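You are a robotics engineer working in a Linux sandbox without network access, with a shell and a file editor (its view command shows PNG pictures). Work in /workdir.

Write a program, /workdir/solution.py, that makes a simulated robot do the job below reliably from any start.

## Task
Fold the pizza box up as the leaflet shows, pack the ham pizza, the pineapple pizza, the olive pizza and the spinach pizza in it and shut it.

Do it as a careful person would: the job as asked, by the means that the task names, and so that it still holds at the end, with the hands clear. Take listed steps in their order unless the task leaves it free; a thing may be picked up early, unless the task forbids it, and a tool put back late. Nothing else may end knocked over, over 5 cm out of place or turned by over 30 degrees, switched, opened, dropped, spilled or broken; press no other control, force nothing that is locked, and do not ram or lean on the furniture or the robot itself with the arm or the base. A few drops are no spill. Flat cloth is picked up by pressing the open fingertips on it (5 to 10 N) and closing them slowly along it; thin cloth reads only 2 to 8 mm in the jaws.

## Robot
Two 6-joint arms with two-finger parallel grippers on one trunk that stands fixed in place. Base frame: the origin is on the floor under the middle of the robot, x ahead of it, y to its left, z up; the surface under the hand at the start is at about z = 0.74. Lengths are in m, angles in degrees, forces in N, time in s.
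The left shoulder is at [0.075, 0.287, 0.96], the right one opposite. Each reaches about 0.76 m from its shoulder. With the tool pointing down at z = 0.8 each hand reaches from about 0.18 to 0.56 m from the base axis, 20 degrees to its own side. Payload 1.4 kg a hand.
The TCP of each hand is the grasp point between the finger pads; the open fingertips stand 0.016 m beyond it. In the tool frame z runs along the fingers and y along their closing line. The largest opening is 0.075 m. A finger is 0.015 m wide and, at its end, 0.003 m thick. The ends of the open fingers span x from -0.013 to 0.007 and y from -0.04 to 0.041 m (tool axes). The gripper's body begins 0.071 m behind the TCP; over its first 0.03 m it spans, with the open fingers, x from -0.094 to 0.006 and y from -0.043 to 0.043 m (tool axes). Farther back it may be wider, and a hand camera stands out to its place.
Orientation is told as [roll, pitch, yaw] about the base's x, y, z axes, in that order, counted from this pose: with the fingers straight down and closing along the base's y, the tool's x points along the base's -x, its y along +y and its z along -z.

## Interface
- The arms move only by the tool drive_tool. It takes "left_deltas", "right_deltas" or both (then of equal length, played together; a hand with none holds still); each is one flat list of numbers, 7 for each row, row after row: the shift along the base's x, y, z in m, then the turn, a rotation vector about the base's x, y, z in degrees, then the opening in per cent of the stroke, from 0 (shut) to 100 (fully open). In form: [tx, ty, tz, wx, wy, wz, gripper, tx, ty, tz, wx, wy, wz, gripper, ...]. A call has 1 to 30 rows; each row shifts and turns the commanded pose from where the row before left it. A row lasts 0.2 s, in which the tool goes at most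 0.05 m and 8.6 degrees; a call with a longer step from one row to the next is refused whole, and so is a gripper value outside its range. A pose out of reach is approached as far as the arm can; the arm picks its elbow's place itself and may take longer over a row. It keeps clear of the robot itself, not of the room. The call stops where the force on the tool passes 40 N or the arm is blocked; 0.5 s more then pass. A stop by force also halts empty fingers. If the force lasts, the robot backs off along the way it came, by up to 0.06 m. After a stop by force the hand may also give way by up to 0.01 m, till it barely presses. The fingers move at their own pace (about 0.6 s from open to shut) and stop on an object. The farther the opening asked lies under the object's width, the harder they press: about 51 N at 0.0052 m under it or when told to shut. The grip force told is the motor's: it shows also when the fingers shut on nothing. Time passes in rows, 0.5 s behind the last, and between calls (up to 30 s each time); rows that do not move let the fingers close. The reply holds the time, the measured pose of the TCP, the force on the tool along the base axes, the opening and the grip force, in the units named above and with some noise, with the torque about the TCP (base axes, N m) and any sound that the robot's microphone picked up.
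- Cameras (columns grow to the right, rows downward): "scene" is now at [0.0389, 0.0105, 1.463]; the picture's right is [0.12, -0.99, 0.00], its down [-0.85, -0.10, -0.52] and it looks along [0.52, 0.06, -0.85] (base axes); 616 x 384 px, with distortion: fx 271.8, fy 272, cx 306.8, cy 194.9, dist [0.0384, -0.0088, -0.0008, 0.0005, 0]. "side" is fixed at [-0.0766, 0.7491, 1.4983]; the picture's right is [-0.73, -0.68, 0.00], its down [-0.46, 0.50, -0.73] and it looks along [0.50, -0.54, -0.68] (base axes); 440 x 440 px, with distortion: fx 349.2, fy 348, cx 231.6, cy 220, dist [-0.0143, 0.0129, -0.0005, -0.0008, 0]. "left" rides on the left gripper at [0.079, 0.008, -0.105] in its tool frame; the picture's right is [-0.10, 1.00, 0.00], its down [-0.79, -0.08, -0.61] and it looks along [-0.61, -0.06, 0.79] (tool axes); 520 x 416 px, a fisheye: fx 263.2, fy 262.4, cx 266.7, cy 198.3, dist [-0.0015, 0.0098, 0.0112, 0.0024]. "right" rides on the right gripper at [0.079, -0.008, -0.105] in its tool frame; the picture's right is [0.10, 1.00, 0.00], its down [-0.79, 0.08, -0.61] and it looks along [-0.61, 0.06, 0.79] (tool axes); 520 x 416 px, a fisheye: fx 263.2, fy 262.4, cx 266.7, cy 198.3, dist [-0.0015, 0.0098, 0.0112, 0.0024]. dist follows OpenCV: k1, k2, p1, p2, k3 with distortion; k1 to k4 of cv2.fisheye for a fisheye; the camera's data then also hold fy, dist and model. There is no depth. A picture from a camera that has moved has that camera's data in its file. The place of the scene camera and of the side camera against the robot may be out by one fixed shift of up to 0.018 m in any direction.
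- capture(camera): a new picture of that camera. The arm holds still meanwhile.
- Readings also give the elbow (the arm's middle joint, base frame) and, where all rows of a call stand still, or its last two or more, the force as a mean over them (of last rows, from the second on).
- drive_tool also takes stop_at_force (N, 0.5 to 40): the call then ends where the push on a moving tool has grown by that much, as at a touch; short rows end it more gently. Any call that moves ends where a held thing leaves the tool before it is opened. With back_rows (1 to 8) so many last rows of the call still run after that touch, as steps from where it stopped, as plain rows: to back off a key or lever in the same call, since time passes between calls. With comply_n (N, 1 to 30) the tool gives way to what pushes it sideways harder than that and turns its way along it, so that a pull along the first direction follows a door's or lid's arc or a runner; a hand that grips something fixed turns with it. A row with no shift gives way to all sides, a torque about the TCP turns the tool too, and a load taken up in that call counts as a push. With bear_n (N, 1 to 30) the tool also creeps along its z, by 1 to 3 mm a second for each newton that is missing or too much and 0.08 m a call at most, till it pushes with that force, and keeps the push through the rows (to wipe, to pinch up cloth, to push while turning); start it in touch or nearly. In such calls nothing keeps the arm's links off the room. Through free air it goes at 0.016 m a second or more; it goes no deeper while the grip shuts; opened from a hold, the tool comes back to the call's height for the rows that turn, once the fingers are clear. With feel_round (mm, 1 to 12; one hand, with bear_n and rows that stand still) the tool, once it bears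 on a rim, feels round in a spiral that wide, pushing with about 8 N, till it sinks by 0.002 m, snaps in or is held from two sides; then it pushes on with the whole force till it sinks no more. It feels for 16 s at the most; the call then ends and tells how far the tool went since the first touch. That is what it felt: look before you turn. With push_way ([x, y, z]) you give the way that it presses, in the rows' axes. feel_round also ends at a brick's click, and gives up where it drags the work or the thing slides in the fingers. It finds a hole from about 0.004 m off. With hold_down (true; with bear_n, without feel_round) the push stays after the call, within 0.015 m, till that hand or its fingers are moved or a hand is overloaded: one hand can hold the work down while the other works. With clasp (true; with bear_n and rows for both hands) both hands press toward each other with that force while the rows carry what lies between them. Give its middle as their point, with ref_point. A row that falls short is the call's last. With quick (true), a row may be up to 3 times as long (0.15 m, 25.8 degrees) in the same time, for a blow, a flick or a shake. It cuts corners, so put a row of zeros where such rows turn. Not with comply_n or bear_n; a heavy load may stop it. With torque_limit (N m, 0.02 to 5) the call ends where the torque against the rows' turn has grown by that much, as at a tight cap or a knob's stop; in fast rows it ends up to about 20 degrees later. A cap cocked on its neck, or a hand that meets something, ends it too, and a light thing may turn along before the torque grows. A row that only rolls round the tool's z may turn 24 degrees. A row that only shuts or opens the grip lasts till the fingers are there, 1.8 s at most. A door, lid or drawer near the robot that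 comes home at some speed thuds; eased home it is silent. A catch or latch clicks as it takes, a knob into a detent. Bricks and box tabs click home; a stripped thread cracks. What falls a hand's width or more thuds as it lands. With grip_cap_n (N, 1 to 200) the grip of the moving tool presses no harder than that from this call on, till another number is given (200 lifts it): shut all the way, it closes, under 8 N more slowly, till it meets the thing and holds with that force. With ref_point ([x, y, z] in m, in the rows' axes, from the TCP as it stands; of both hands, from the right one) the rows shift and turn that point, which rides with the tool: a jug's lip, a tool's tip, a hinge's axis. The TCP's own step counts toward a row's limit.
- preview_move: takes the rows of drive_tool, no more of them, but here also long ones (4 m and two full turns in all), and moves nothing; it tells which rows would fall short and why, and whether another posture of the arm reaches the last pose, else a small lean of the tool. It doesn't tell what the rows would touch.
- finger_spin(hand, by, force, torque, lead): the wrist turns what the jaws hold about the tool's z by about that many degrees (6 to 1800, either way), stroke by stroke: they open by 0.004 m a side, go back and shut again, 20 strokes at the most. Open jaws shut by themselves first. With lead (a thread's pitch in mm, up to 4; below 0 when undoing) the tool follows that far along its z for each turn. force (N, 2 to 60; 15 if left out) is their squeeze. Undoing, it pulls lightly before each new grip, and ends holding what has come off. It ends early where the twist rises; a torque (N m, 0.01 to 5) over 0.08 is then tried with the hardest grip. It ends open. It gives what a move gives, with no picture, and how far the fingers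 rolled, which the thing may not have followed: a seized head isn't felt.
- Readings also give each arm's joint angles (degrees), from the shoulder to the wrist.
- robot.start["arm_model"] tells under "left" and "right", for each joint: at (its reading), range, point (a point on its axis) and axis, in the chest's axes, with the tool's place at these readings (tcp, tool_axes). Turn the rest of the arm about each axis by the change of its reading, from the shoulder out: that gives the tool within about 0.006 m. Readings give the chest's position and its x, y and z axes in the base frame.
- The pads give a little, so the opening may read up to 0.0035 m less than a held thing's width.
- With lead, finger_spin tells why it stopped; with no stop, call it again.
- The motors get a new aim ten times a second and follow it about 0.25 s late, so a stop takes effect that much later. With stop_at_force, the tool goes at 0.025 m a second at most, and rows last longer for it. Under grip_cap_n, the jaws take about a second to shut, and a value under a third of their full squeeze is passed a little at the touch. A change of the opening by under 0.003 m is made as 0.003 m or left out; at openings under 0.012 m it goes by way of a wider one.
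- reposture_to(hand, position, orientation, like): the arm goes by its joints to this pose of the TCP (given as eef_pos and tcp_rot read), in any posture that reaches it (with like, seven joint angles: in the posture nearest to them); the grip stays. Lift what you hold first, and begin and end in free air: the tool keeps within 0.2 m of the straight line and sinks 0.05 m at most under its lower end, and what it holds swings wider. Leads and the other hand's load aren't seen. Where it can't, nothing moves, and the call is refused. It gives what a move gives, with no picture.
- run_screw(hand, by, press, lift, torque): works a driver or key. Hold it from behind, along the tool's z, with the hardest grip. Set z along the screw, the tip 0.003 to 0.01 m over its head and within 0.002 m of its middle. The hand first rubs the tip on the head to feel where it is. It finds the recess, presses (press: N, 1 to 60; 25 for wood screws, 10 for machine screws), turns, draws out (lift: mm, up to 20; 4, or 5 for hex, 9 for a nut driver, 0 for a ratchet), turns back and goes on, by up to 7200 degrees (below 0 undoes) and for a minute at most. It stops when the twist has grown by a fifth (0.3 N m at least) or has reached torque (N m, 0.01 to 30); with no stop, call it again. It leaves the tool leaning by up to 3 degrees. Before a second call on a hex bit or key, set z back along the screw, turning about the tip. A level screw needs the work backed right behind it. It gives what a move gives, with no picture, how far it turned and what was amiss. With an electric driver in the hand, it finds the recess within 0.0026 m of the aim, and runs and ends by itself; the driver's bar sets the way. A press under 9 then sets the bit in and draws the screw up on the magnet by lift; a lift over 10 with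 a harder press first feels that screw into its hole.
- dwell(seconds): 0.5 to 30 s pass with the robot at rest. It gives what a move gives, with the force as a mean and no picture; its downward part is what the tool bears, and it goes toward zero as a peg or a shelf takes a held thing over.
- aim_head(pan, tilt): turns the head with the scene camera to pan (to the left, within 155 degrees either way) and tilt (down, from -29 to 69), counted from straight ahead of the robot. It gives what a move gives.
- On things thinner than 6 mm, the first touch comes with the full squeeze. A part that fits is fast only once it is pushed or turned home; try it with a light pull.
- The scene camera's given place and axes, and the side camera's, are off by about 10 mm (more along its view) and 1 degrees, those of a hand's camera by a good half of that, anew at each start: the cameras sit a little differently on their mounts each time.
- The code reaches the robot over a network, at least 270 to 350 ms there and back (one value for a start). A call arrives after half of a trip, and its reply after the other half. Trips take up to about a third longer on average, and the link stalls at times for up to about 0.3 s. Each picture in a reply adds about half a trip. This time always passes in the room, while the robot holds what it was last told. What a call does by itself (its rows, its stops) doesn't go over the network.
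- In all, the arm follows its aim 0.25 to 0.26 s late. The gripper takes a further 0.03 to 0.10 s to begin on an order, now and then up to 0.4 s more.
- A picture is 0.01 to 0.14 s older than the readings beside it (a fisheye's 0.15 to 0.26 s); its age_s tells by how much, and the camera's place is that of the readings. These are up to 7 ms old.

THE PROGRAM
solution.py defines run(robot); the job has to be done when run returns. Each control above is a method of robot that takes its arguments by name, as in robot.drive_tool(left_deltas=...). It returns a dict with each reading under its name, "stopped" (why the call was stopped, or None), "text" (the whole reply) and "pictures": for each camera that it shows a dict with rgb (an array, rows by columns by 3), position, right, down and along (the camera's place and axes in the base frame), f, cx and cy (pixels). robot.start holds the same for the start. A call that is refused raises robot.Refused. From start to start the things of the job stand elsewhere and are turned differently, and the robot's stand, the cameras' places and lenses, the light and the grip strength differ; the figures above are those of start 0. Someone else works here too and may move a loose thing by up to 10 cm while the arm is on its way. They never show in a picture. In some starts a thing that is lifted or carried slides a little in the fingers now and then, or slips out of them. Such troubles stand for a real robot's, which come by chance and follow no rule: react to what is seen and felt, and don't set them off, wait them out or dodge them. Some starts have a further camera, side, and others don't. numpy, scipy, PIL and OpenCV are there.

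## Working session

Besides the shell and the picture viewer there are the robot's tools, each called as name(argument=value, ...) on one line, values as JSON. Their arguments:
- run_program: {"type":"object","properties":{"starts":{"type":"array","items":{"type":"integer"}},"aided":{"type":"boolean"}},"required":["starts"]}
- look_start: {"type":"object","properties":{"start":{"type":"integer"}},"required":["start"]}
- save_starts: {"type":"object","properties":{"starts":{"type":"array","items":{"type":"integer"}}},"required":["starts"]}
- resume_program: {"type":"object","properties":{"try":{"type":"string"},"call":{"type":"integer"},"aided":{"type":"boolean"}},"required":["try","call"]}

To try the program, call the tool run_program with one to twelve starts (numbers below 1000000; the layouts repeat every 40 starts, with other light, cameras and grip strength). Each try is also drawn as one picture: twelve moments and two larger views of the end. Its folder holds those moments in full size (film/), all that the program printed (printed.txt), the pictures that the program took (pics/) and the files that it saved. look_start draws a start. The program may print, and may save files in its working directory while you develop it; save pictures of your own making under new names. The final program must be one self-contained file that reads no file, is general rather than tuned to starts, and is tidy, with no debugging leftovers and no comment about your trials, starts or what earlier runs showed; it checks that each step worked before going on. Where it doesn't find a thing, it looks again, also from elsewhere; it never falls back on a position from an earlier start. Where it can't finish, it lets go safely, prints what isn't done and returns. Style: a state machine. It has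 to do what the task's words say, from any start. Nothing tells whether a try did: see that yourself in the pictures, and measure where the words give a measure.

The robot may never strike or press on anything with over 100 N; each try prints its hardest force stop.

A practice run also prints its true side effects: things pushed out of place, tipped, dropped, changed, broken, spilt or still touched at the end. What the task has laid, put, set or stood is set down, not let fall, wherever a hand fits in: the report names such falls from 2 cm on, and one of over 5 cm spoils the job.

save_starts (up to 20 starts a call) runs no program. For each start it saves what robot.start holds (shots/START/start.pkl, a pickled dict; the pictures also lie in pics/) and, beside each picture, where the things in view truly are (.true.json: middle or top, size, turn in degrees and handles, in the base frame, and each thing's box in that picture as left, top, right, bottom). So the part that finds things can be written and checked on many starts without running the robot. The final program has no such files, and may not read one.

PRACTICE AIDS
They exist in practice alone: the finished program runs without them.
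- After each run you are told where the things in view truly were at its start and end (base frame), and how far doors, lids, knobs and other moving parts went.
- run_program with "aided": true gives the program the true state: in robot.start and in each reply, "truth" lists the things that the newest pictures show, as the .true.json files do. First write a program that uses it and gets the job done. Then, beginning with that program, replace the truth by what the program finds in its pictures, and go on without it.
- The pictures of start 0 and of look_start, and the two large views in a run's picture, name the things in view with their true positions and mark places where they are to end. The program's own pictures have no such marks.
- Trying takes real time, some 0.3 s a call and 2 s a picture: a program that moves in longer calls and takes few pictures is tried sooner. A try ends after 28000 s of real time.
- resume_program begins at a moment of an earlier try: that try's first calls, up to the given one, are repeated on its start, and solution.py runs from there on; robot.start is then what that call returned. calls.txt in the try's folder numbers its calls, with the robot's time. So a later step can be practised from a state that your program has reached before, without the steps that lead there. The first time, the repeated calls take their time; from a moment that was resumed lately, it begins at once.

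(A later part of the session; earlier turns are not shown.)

View /workdir/tmp/m.png

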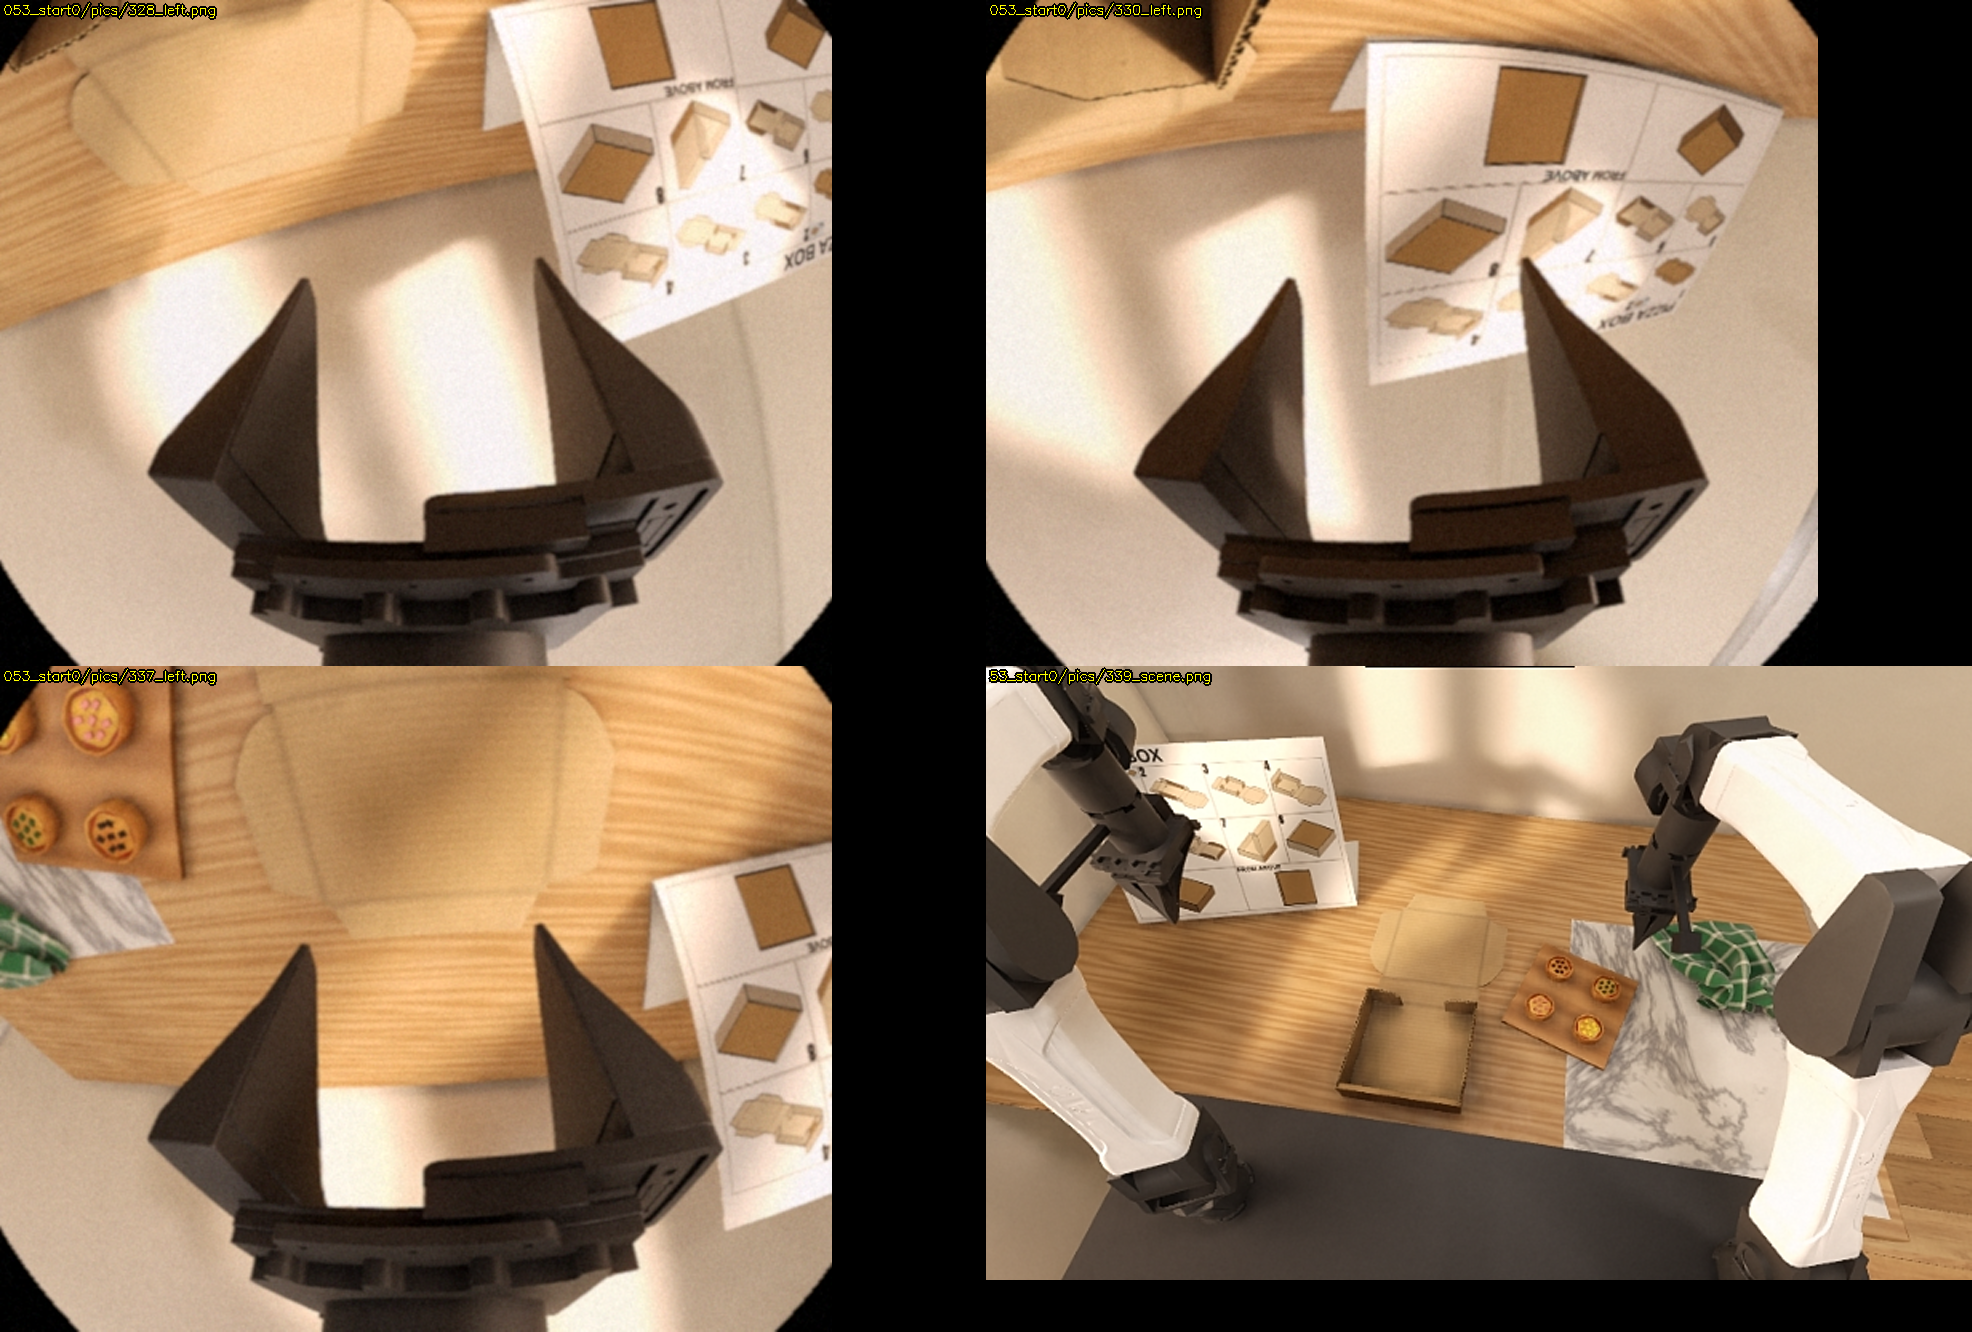

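```bash
cd /workdir && ls && cat src/motion.py
```

```text
build.sh
exp.py
pics
runs
shots
solution.py
src
start0
tmp
tools
import numpy as np
import cv2
from scipy.spatial.transform import Rotation

HANDS = ('left', 'right')
DOWN = np.diag([-1.0, 1.0, -1.0])
JOINTS = [0, 1, 3, 4, 5, 6]
STIFFNESS = np.array([80.0, 80.0, 80.0, 10.0, 10.0, 10.0])
DRAG = np.radians([0.33, 1.05, 0.85, 0.55, 0.55, 0.55])
SAG = np.radians([-0.04, 0.08, -0.35, 0.0, 0.0, 0.0])
STROKE = 0.075


def turn(axis, degrees):
    return Rotation.from_euler(axis, degrees, degrees=True).as_matrix()


def rotation(vector):
    return cv2.Rodrigues(np.asarray(vector, float))[0]


def rotvec(matrix):
    return Rotation.from_matrix(matrix).as_rotvec()


class Chain:
    """Kinematics of one arm."""

    def __init__(self, model, chest):
        self.rest = np.radians(model['at'])[JOINTS]
        self.limits = np.radians(model['range'])[JOINTS]
        self.points = np.array(model['point'])[JOINTS] + chest
        axes = np.array(model['axis'])[JOINTS]
        self.axes = axes / np.linalg.norm(axes, axis=1)[:, None]
        self.tcp = np.array(model['tcp']) + chest
        self.tool = Rotation.from_matrix(np.array(model['tool_axes']).T).as_matrix()

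    def forward(self, q, point=np.zeros(3)):
        rot, shift = np.eye(3), np.zeros(3)
        points, axes = np.empty((6, 3)), np.empty((6, 3))
        for i in range(6):
            points[i], axes[i] = rot @ self.points[i] + shift, rot @ self.axes[i]
            step = rotation(self.axes[i] * (q[i] - self.rest[i]))
            shift = shift + rot @ (self.points[i] - step @ self.points[i])
            rot = rot @ step
        tool = rot @ self.tool
        place = rot @ self.tcp + shift + tool @ point
        return place, tool, np.vstack([np.cross(axes, place - points).T, axes.T])

    def inverse(self, place, tool, q, point=np.zeros(3), margin=0.0):
        weight = np.array([1, 1, 1, 0.1, 0.1, 0.1])
        for _ in range(30):
            p, r, jac = self.forward(q, point)
            error = np.r_[place - p, rotvec(tool @ r.T)] * weight
            if np.linalg.norm(error) < 1e-4:
                break
            jac = jac * weight[:, None]
            step = jac.T @ np.linalg.solve(jac @ jac.T + 2e-5 * np.eye(6), error)
            step *= min(1.0, 0.4 / np.abs(step).max())
            q = np.clip(q + step, self.limits[:, 0] + margin, self.limits[:, 1] - margin)
        return q, np.linalg.norm(error)


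class Pose:
    """A point of the fingers at a place, with the tool's axes, the opening and the force it should exert."""

    def __init__(self, place, tool, gap=0.0, finger=0, push=(0, 0, 0), speed=0.15, grip=False, spot=(-0.001, 0.016)):
        self.spot = spot
        self.place, self.tool, self.gap, self.finger = np.array(place, float), tool, gap, finger
        self.push, self.speed, self.grip = np.array(push, float), speed, grip

    def point(self, gap=None):
        return np.array([self.spot[0], self.finger * (self.gap if gap is None else gap) / 2, self.spot[1]])

    def but(self, **changes):
        return Pose(**{**self.__dict__, **changes})


class Arm:
    """Turns wanted poses into rows, allowing for the joints' give and friction."""

    def __init__(self, name, start):
        self.name = name
        self.chain = Chain(start['arm_model'][name], np.array(start['chest position']))
        self.read(start)
        self.reset()

    def read(self, reply):
        n = self.name
        self.tcp = np.array(reply[n + '_eef_pos'])
        self.tool = turn('xyz', reply[n + '_tcp_rot']) @ DOWN
        self.width = reply[n + '_width']
        self.force = np.array(reply[n + '_wrist_force'])
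        self.q = self.chain.inverse(self.tcp, self.tool, np.radians(reply[n + '_joint angles'])[JOINTS])[0]

    def reset(self):
        self.aim = self.tcp, self.tool
        gap = self.want.gap if hasattr(self, 'want') else self.width
        self.want = Pose(np.zeros(3), self.tool, gap)
        self.want.place = self.tcp + self.tool @ self.want.point()
        self.q_want, self.lead, self.trim = self.q, np.zeros(6), np.zeros(6)

    def tip(self, finger=None):
        pose = self.want if finger is None else self.want.but(finger=finger)
        return self.tcp + self.tool @ pose.point(self.width)

    def row(self, place, tool, point, push, gap):
        q, miss = self.chain.inverse(place, tool, self.q_want, point, np.radians(2))
        self.miss = max(self.miss, miss)
        self.lead = np.clip(self.lead + (q - self.q_want) / np.radians(0.15), -1, 1)
        self.q_want = q
        give = self.chain.forward(q, point)[2][:3].T @ push / STIFFNESS
        aim = np.clip(q + SAG + DRAG * self.lead + give + self.trim, *self.chain.limits.T)
        p, r, _ = self.chain.forward(aim)
        shift, twist = p - self.aim[0], np.degrees(rotvec(r @ self.aim[1].T))
        self.aim = p, r
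        count = int(max(np.linalg.norm(shift) / 0.049, np.linalg.norm(twist) / 8.5)) + 1
        return [[*(shift / count), *(twist / count), min(100.0, 100 * gap / STROKE)]] * count

    def rows(self, path):
        rows, self.miss = [], 0.0
        for goal in path:
            old = self.want
            twist = rotvec(goal.tool @ old.tool.T)
            count = int(max(np.linalg.norm(goal.place - old.place) / (0.2 * goal.speed), np.linalg.norm(twist) / np.radians(7),
                            np.linalg.norm(goal.push - old.push) / 5, abs(goal.gap - old.gap) / 0.02)) + 1
            for s in np.arange(1, count + 1) / count:
                rows += self.row(old.place + s * (goal.place - old.place), rotation(s * twist) @ old.tool,
                                 old.point() + s * (goal.point() - old.point()), old.push + s * (goal.push - old.push),
                                 0.0 if goal.grip else old.gap + s * (goal.gap - old.gap))
            self.want = goal
        return rows
```

```bash
cd /workdir && cat src/dev1.py src/dev2.py && cat exp.py
```

```text
import pickle
np.set_printoptions(precision=4,suppress=True,linewidth=200)
class B:
    def __init__(s,robot,resume=None):
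        s.r=robot; s.shown=[]; s.strict=True; s.T={}; s.log=[]
        if resume:
            s.log=pickle.load(open('/workdir/runs/%s/log.pkl'%resume[0],'rb'))[:resume[1]+1]
            s.arms={h:Arm(h,s.log[0][0]) for h in HANDS}
            for r,st in s.log:
                for t in r.get('truth',[]) or []: s.T[t['name'].replace('pizza box ','')]=t
                if 'left_eef_pos' in r: s.last=r
            for h,a in s.arms.items():
                a.read(s.last); a.reset(); st=s.log[-1][1][h]
                if isinstance(st,dict): a.__dict__.update(st); a.want=Pose(**st['want'])
                else: a.aim=st; a.want.gap=0 if a.width<0.002 else a.width
        else:
            s.arms={h:Arm(h,robot.start) for h in HANDS}; s.note(robot.start)
        s.L=s.arms['left']; s.R=s.arms['right']
    def note(s,r):
        for t in r.get('truth',[]) or []: s.T[t['name'].replace('pizza box ','')]=t
        if 'left_eef_pos' in r:
            s.last=r
            for a in s.arms.values(): a.read(r)
        s.log.append(({k:v for k,v in r.items() if k!='pictures'},{h:dict(aim=a.aim,want=dict(a.want.__dict__),q_want=a.q_want,lead=a.lead,trim=a.trim) for h,a in s.arms.items()}))
        return r
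    def save(s): pickle.dump(s.log,open('log.pkl','wb'))
    def box(s):
        t=s.T['pizza box']; return np.array([*t['centre'][:2],0.74]),turn('z',t['yaw']+90)
    def P(s,u,v,z,rot=np.eye(3),gap=0,finger=0,F=(0,0,0),sp=0.15,grip=False):
        o,Rb=s.frame
        return Pose(o+Rb@np.array([u,v,z])/1000,Rb@rot@DOWN,gap/1000,finger,Rb@np.array(F,float),sp,grip)
    def angles(s):
        ab=lambda n:{'lid':'lid','lid flap':'flap'}.get(n,''.join(w[0] for w in n.split()))
        return ' '.join('%s=%.0f'%(ab(n),t['now']) for n,t in sorted(s.T.items()) if 'now' in t and abs(t['now'])>1.6)
    def pic(s,c='scene'): return s.note(s.r.capture(camera=c))
    def go(s,tag='',hold=0,kw={},cap=None,**paths):
        kw=dict(kw)
        if cap: kw['grip_cap_n']=cap
        rows={h:s.arms[h].rows(p if isinstance(p,list) else [p]) for h,p in paths.items()}
        n=max(map(len,rows.values()))+hold
        for h in rows: rows[h]+=[[0]*6+[rows[h][-1][6]]]*(n-len(rows[h]))
        for i in range(0,n,30):
            r=s.note(s.r.drive_tool(**{h+'_deltas':[float(x) for row in rows[h][i:i+30] for x in row] for h in rows},**kw))
            if r['stopped'] or 'out of reach' in r['text']:
                print('STOP',r['stopped'],[l for l in r['text'].split('\n') if 'out of reach' in l]); s.save()
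                if s.strict: s.show(tag,rows); raise SystemExit
                for h in HANDS: s.arms[h].reset()
                break
        if tag: s.show(tag,rows)
        return r
    def show(s,tag,hands=()):
        o,Rb=s.box(); txt=''; r=s.last
        f=lambda v:' '.join('%d'%round(x) for x in v)
        for h in hands:
            a=s.arms[h]
            txt+=' %s[%s] e[%s] F[%s] M[%s] w%.0f/%.0f%s'%(h[0].upper(),f(1000*Rb.T@(a.tip()-o)),f(1000*Rb.T@(a.tip()-a.want.place)),f(-Rb.T@a.force),f(-10*Rb.T@np.array(r[h+'_moment'])),1000*a.width,r[h+'_grasp_force'],' MISS %.3f'%a.miss if a.miss>0.002 else '')
        extra=[l for l in r['text'].split('\n') if not l.startswith(('clock','left_','right_','chest','head','left joints','right joints','stopped','stops so')) and 'out of reach' not in (l)]
        t=s.T['pizza box']
        ang=s.angles().split(); new=[x for x in ang if x not in s.shown]+[x.split('=')[0]+'=0' for x in s.shown if x.split('=')[0] not in [y.split('=')[0] for y in ang]]; s.shown=ang
        print('%d %s%s | %s %.0f %s %s'%(len(s.log)-1,tag,txt,f(1000*np.array(t['centre'])),t['yaw']+90,' '.join(new),extra or ''))
X=lambda a:turn('x',a)
Y=lambda a:turn('y',a)
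Z=lambda a:turn('z',a)
sin=lambda a:np.sin(np.radians(a))
cos=lambda a:np.cos(np.radians(a))
UP=np.array([0,0,1.])
def lean(n,deg): return rotation(np.cross(UP,[n[0],n[1],0])*np.radians(deg))
class Flap:
    def __init__(s,b,h,c,n,W,yaw=0,pitch=0):
        s.b,s.h,s.W=b,h,W; s.c=np.array([*c,0.]); s.n=np.array([*n,0.]); s.a=b.arms[h]
        y=Z(yaw)[:,1]; s.f=-np.sign(y@s.n); s.base=Z(yaw)@Y(pitch); s.t0=0; s.slant=0
    def pose(s,d,t,gap,F,z=3,share=0,**k):
        R=lean(s.n,t+s.t0)@s.base; p=s.c-d*s.n+z*UP-s.f*share*gap*R[:,1]
        return s.b.P(*p,R,gap,s.f*(1-2*share),F=-F*(UP+s.slant*s.n),**k)
    def go(s,tag,p,**k): return s.b.go(tag,**{s.h:p},**k)
    def share(s,r,F):
        m=s.b.frame[1].T@np.array(r[s.h+'_moment']); return 0.5-m@np.cross(UP,s.n)/(F*s.a.width)
    def level(s,d,gap,F,t=-3):
        s.go('',s.pose(d,t,gap,0,50),hold=1)
        r=s.go('land',[s.pose(d,t,gap,0,8,sp=0.1),s.pose(d,t,gap,F)],hold=1)
        for k in range(14):
            t+=1; r=s.go('',s.pose(d,t,gap,F,share=0.2))
            if s.share(r,F)>0.25: break
        print('level',t,'%.2f'%s.share(r,F)); s.t0+=t
def ear_path(b,side,end,angles,r=38,h=33,tilt=20,pitch=0,ths=72):
    e1=np.array([end,0,0.]); e2=np.array([0,side*cos(ths),sin(ths)]); e3=np.array([0,-side*sin(ths),cos(ths)])
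    out=[]
    for a in angles:
        d=cos(a)*e1+sin(a)*e3; t=-sin(a)*e1+cos(a)*e3
        back=1.5+7*abs(cos(a))+(14 if t[0]>0 else 4)*abs(sin(a))
        p=np.array([86*end,94*side,1.5])+h*e2+r*d-back*t
        out.append(b.P(*p,lean((0,side),tilt)@Y(pitch),F=t*(1.5 if a>0 else 0),sp=0.08))
    return out

def chain(fw,wt,iw,s):
    d=lambda a:np.array([-cos(a),0,sin(a)]); a=fw+wt+iw
    return np.array([-89,0,1.5])+48*d(fw)+7*d(fw+wt)+s*d(a),np.array([sin(a),0,cos(a)])
def wait(b,t):
    b.note(b.r.dwell(seconds=t))
def overfold(b,f,F=25,d=30,cap=13,phi=38,t=14):
    f.go('',f.pose(d,-3,75,0,z=70))
    f.go('land',[f.pose(d,-3,75,0,z=10),f.pose(d,-3,75,F)],hold=1)
    f.go('shut',[f.pose(d,-3,55,F,grip=True),f.pose(d,-phi,20,F,grip=True)],cap=cap,hold=2)
    wait(b,t); b.show('held',[f.h])
    f.go('off',[f.pose(d,-25,50,5),f.pose(d,-5,75,0,z=10),f.pose(d,0,75,0,z=100)],cap=200)
def outline(R,depth,faces=(-1,1)):
    """Corners of the shut fingers (mm from the tip), cut off at that height over the tip."""
    out=[]
    for x0,dx in ((5,0),(-5,-0.84)):
        for s in faces:
            p=R@DOWN@np.array([x0,3*s,0]); d=R@DOWN@np.array([dx,0.305*s,-1])
            out+=[p,p+d*np.clip((depth-p[2])/max(d[2],0.05),0,60)]
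    return np.array(out)
def on_ear(side,end,a,r,z,R,faces=(-1,1)):
    d=np.array([end*cos(a),-side*sin(a),0]); t=np.array([-end*sin(a),-side*cos(a),0])
    pts=outline(R,48-z,faces); h=pts@t; w=np.exp((h-h.max())/1.5); c=w@pts/w.sum()
    return np.array([86*end,94*side,z])+(r-c@d)*d-(1.5+h.max())*t,t
def ear_pose(b,side,end,a,load=1):
    if end>0: R=lean((0,side),25)@Y(-5)
    elif side>0: R=lean((0,side),10)@Y(-22)@Z(97)
    else: R=lean((0,side),25)@Y(-5)@Z(160)
    d=np.array([end*cos(a),-side*sin(a),0]); t=np.array([-end*sin(a),-side*cos(a),0])
    p=np.array([86*end,94*side,np.interp(a,[35,80],[10,16])])+38*d-6*t
    return b.P(*p,R,F=load*np.interp(a,[-10,20,150],[0,1,3.5])*t,sp=0.08)
def ear_pinch(b,side,end,a,lam,pitch,load=1):
    R=lean((0,side),lam)@Y(pitch)
    p,t=on_ear(side,end,a,41,np.interp(a,[50,100],[30,34]),R,(0,-side))
    gap=(95.5+np.interp(a,[110,130],[10,-1])-side*p[1])/cos(lam)
    return b.P(*p,R,gap,-side,F=load*np.interp(a,[60,100,150],[0,2.5,1.5])*np.array([-end,0,0]),sp=0.06)
def hold_on(b,hand,u,v,R,F=13,tag=''):
    b.go('',**{hand:[b.P(u,v,100,R),b.P(u,v,14,R)]},hold=1)
    b.go(tag,**{hand:[b.P(u,v,3,R,sp=0.04),b.P(u,v,3,R,F=(0,0,-F))]},hold=1)
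def hold_off(b,hand):
    p=b.arms[hand].want.but(push=np.zeros(3),speed=0.15)
    b.go('',**{hand:[p,p.but(place=p.place+[0,0,0.1])]})
def ears(b,t=10,sides=(1,-1),ends=(-1,1),first=True):
    P=b.P
    above=lambda p,h:p.but(place=p.place+[0,0,h],speed=0.15)
    for side in sides:
        w,o=HANDS[::side]
        b.go('',**{w:P(0,side*170,110,lean((0,side),30))})
        hold_on(b,o,0,-side*35,lean((0,-side),25))
        for end in ends:
            b.frame=b.box()
            E=lambda a,load=1:[ear_pose(b,side,end,x,load) for x in a]
            if first:
                p=E([-35])[0]
                b.go('',**{w:[above(p,0.07),p]},hold=1)
                b.go('50',**{w:E([0,25,50])})
                b.go('95',**{w:E([65,80,95])},hold=8)
                ps=E([75],0.5)+E([55,30],0)
                b.go('off',**{w:ps+[above(ps[-1],0.06)]})
            lam,pitch=(12,-25 if end>0 else -10) if side<0 else (3,-10 if end>0 else 0)
            E=lambda a,load=1:[ear_pinch(b,side,end,x,lam,pitch,load) for x in a]
            p=E([28])[0]
            b.go('',**{w:[above(p,0.04),p]},hold=1)
            top=143 if end<0 else 157
            b.go('110',**{w:E([60,85,110])})
            b.go('top',**{w:E([130,top])},hold=1)
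            wait(b,t); b.show('held')
            ps=E([125,110],0.5)+E([90,70],0)
            b.go('off',**{w:ps+[above(ps[-1],0.05)]})
        hold_off(b,o)
        b.go('',**{w:P(0,side*170,110,lean((0,side),20))})
def servo(b,tag,hand,poses,limit=15,tol=2.5,tries=3,**k):
    a=b.arms[hand]; extra=getattr(a,'extra',np.zeros(3))
    for p in poses:
        for i in range(tries):
            b.go('',**{hand:p.but(push=p.push+extra)},**k)
            e=p.place-a.tip()
            J=a.chain.forward(a.q,p.point())[2][:3]
            if np.linalg.norm(e)<tol/1000: break
            extra=extra+0.8*np.linalg.solve((J/STIFFNESS)@J.T,e)
            extra*=min(1,limit/np.linalg.norm(extra))
        b.show(tag+' %d x%s'%(i,np.round(b.frame[1].T@extra).astype(int)),[hand])
    a.extra=extra
def drag(b,du,R=np.eye(3),u=0,v=0):
    P=b.P; s=np.sign(du)
    b.go('',left=[P(u,v,100,R),P(u,v,8,R),P(u,v,3,R,F=(0,0,-10))],hold=1)
    b.go('drag',left=[P(u,v,3,R,F=(4*s,0,-10)),P(u+du+3*s,v,3,R,F=(4*s,0,-10),sp=0.05)],hold=1)
    b.go('up',left=[P(u+du,v,3,R),P(u+du,v,100,R)])
    b.frame=b.box()
def prebend(b):
    P=b.P
    b.go('',left=P(-122,25,90,Z(-90),75,1))
    f=Flap(b,'left',(-141,20),(-1,0),48,yaw=-90,pitch=0); F=23; d=15; f.slant=0.15
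    f.level(d,71,F)
    f.go('shut',f.pose(d,0,48+d,F,share=0.2,grip=True),cap=16,hold=3)
    w=1000*f.a.width
    f.go('roll',f.pose(d,-32,w-3,F,grip=True),cap=16)
    f.go('off',[f.pose(d,-15,70,5),f.pose(d,-3,75,0,z=12)],hold=1,cap=200)
    d=19; b.frame=b.box()
    f.go('land',f.pose(d,-2,75,F),hold=1)
    f.go('shut',f.pose(d,-2,66,F,grip=True),cap=12,hold=4)
    f.go('roll',f.pose(d,-40,54,F,grip=True),cap=12)
    f.go('off',[f.pose(d,-15,70,5),f.pose(d,-3,75,0,z=12)],hold=1,cap=200)
    return f
def inner3(b,t=12):
    f=Flap(b,'left',(-141,22),(-1,0),48,yaw=-90,pitch=0); F=23; d=30; f.slant=0.15; f.t0=1
    f.go('',f.pose(d,-2,75,0,z=12))
    f.go('land',[f.pose(d,-2,75,0,sp=0.04),f.pose(d,-2,75,F)],hold=1)
    f.go('shut',f.pose(d,-2,66,F,grip=True),cap=13,hold=4)
    f.go('roll',f.pose(d,-20,56,F,grip=True),cap=13,hold=1)
    f.go('roll',f.pose(d,-35,40,F,grip=True),cap=18,hold=2)
    f.go('roll',f.pose(d,-43,24,F,grip=True),cap=22,hold=2)
    wait(b,t); b.show('held',['left'])
    f.a.want.gap=f.a.width
    f.go('off',[f.pose(d,-40,50,15),f.pose(d,-25,70,5),f.pose(d,-5,75,0,z=10),f.pose(d,0,75,0,z=80)],cap=200)
RF=lambda t,s=-20:lean((-1,0),t)@Z(-90)@Y(s)
def front_up(b,v=12):
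    P=b.P; R=RF
    b.go('',left=[P(-144,v,80,R(0),40),P(-144,v,26,R(0),40)])
    hold_on(b,'right',5,-40,lean((0,-1),30),15,'hold')
    b.go('pinch',left=P(-144,v,26,R(0),3,grip=True),cap=15,hold=4)
    def G(fw,**k):
        p,t=chain(fw,3,90,25)
        return P(*(p+[0,v,0]),R(-fw-3),3,grip=True,sp=0.06,**k)
    b.go('lift',left=[G(fw,F=np.array([sin(fw),0,cos(fw)])*1.5) for fw in (15,30,44)],hold=8)
    p=G(21)
    b.go('back',left=p)
    b.go('open',left=[p.but(gap=0.03,grip=False),P(-163,v,30,R(0),75,-1),P(-160,v,8,R(12),75,-1)],cap=200,hold=1)
    front_raise(b,v)
def front_raise(b,v):
    P=b.P; R=RF; path=[]
    for fw,lam in ((20,14),(35,20),(50,26),(65,32),(75,38),(84,45)):
        c=np.array([-89-56*cos(fw)-1.5*sin(fw),v,1.5+55*sin(fw)])
        e=np.interp(fw,[20,60,84],[14,20,26])
        d=np.array([sin(lam),0,-cos(lam)]) if lam<90-fw else np.array([cos(fw),0,-sin(fw)])
        path.append(P(*(c+e*d+[1,0,0]),R(lam),75,-1,F=np.array([sin(fw),0,cos(fw)*0.5])*2,sp=0.06))
    servo(b,'raise','left',path,limit=6,tries=2)
def run(robot):
    b=B(robot,('052_start0',263)); b.frame=b.box(); P=b.P; R=RF; v=0
    b.strict=False
    a=b.L; w=a.want
    a.want.gap=0.01
    b.go('off',left=[w.but(push=np.zeros(3),grip=False,gap=0.01),w.but(push=np.zeros(3),grip=False,gap=0.04)],hold=2,cap=200)
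    b.go('up',left=a.want.but(place=a.want.place+[0,0,0.1],speed=0.15))
    b.pic('left'); b.show('free')
    b.frame=b.box()
    b.go('look',left=P(100,60,200,Y(-45)@X(20),75),hold=2); b.pic('left')
    b.go('look',left=P(90,150,120,Z(35)@Y(-70),75),hold=2); b.pic('left')
    b.go('back',left=P(0,0,120),hold=1)
    drag(b,-195)
    b.go('look',left=P(200,0,170,Y(-10),75),hold=2); b.pic('left')
    b.go('away',left=P(50,300,240),hold=2); b.pic(); b.show('end')
    b.save()
```

```bash
cd /workdir; cat tools/cam.py tools/mont.py
```

```text
import numpy as np, cv2, json
class Cam:
    def __init__(s,d,rgb=None):
        s.p=np.array(d['position'],float); s.R=np.array([d['right'],d['down'],d['along']],float)
        U,_,V=np.linalg.svd(s.R); s.R=U@V
        s.K=np.array([[d['f'],0,d['cx']],[0,d['fy'],d['cy']],[0,0,1.]]); s.D=np.array(d['dist'],float); s.fish=d['model']=='fisheye'
        s.rgb=rgb if rgb is not None else d.get('rgb')
    @staticmethod
    def load(png):
        return Cam(json.load(open(png[:-4]+'.json')),cv2.imread(png)[:,:,::-1].copy())
    def proj(s,P):
        P=np.asarray(P,float); q=(P-s.p)@s.R.T
        x,y,z=q[...,0],q[...,1],q[...,2]
        if s.fish:
            r=np.hypot(x,y)+1e-12; t=np.arctan2(r,z); k=s.D
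            td=t*(1+k[0]*t**2+k[1]*t**4+k[2]*t**6+k[3]*t**8); u=x/r*td; v=y/r*td
        else:
            z=np.maximum(z,1e-3);a=x/z;b=y/z;r2=a*a+b*b;k=s.D;f=1+k[0]*r2+k[1]*r2**2+k[4]*r2**3
            u=a*f+2*k[2]*a*b+k[3]*(r2+2*a*a); v=b*f+k[2]*(r2+2*b*b)+2*k[3]*a*b
        return np.stack([u*s.K[0,0]+s.K[0,2],v*s.K[1,1]+s.K[1,2]],-1)
    def ray(s,uv):
        uv=np.asarray(uv,float).reshape(-1,1,2)
        n=(cv2.fisheye.undistortPoints(uv,s.K,s.D) if s.fish else cv2.undistortPoints(uv,s.K,s.D)).reshape(-1,2)
        d=np.c_[n,np.ones(len(n))]@s.R
        return d/np.linalg.norm(d,axis=1)[:,None]
    def onz(s,uv,z):
        d=s.ray(uv); return s.p+d*((z-s.p[2])/d[:,2])[:,None]
    def plane(s,o,a,b,w,h):
        j,i=np.meshgrid(np.arange(w),np.arange(h))
        P=np.asarray(o)+j[...,None]*np.asarray(a)+i[...,None]*np.asarray(b)
        uv=s.proj(P).astype(np.float32)
        return cv2.remap(s.rgb,uv[...,0],uv[...,1],cv2.INTER_CUBIC)
import sys,cv2,numpy as np
def mont(files,out,cols=3,scale=1.0,labels=None):
    ims=[cv2.imread(f) if isinstance(f,str) else f for f in files]
    ims=[cv2.resize(i,None,fx=scale,fy=scale,interpolation=cv2.INTER_CUBIC if scale>1 else cv2.INTER_AREA) for i in ims]
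    h=max(i.shape[0] for i in ims); w=max(i.shape[1] for i in ims)
    rows=(len(ims)+cols-1)//cols
    M=np.zeros((rows*h,cols*w,3),np.uint8)
    for k,i in enumerate(ims):
        r,c=divmod(k,cols); M[r*h:r*h+i.shape[0],c*w:c*w+i.shape[1]]=i
        lab=labels[k] if labels else (files[k][-28:] if isinstance(files[k],str) else str(k))
        cv2.putText(M,lab,(c*w+3,r*h+14),cv2.FONT_HERSHEY_SIMPLEX,0.45,(0,0,0),3)
        cv2.putText(M,lab,(c*w+3,r*h+14),cv2.FONT_HERSHEY_SIMPLEX,0.45,(0,255,255),1)
    cv2.imwrite(out,M)
if __name__=='__main__':
    mont(sys.argv[4:],sys.argv[1],int(sys.argv[2]),float(sys.argv[3]))
```

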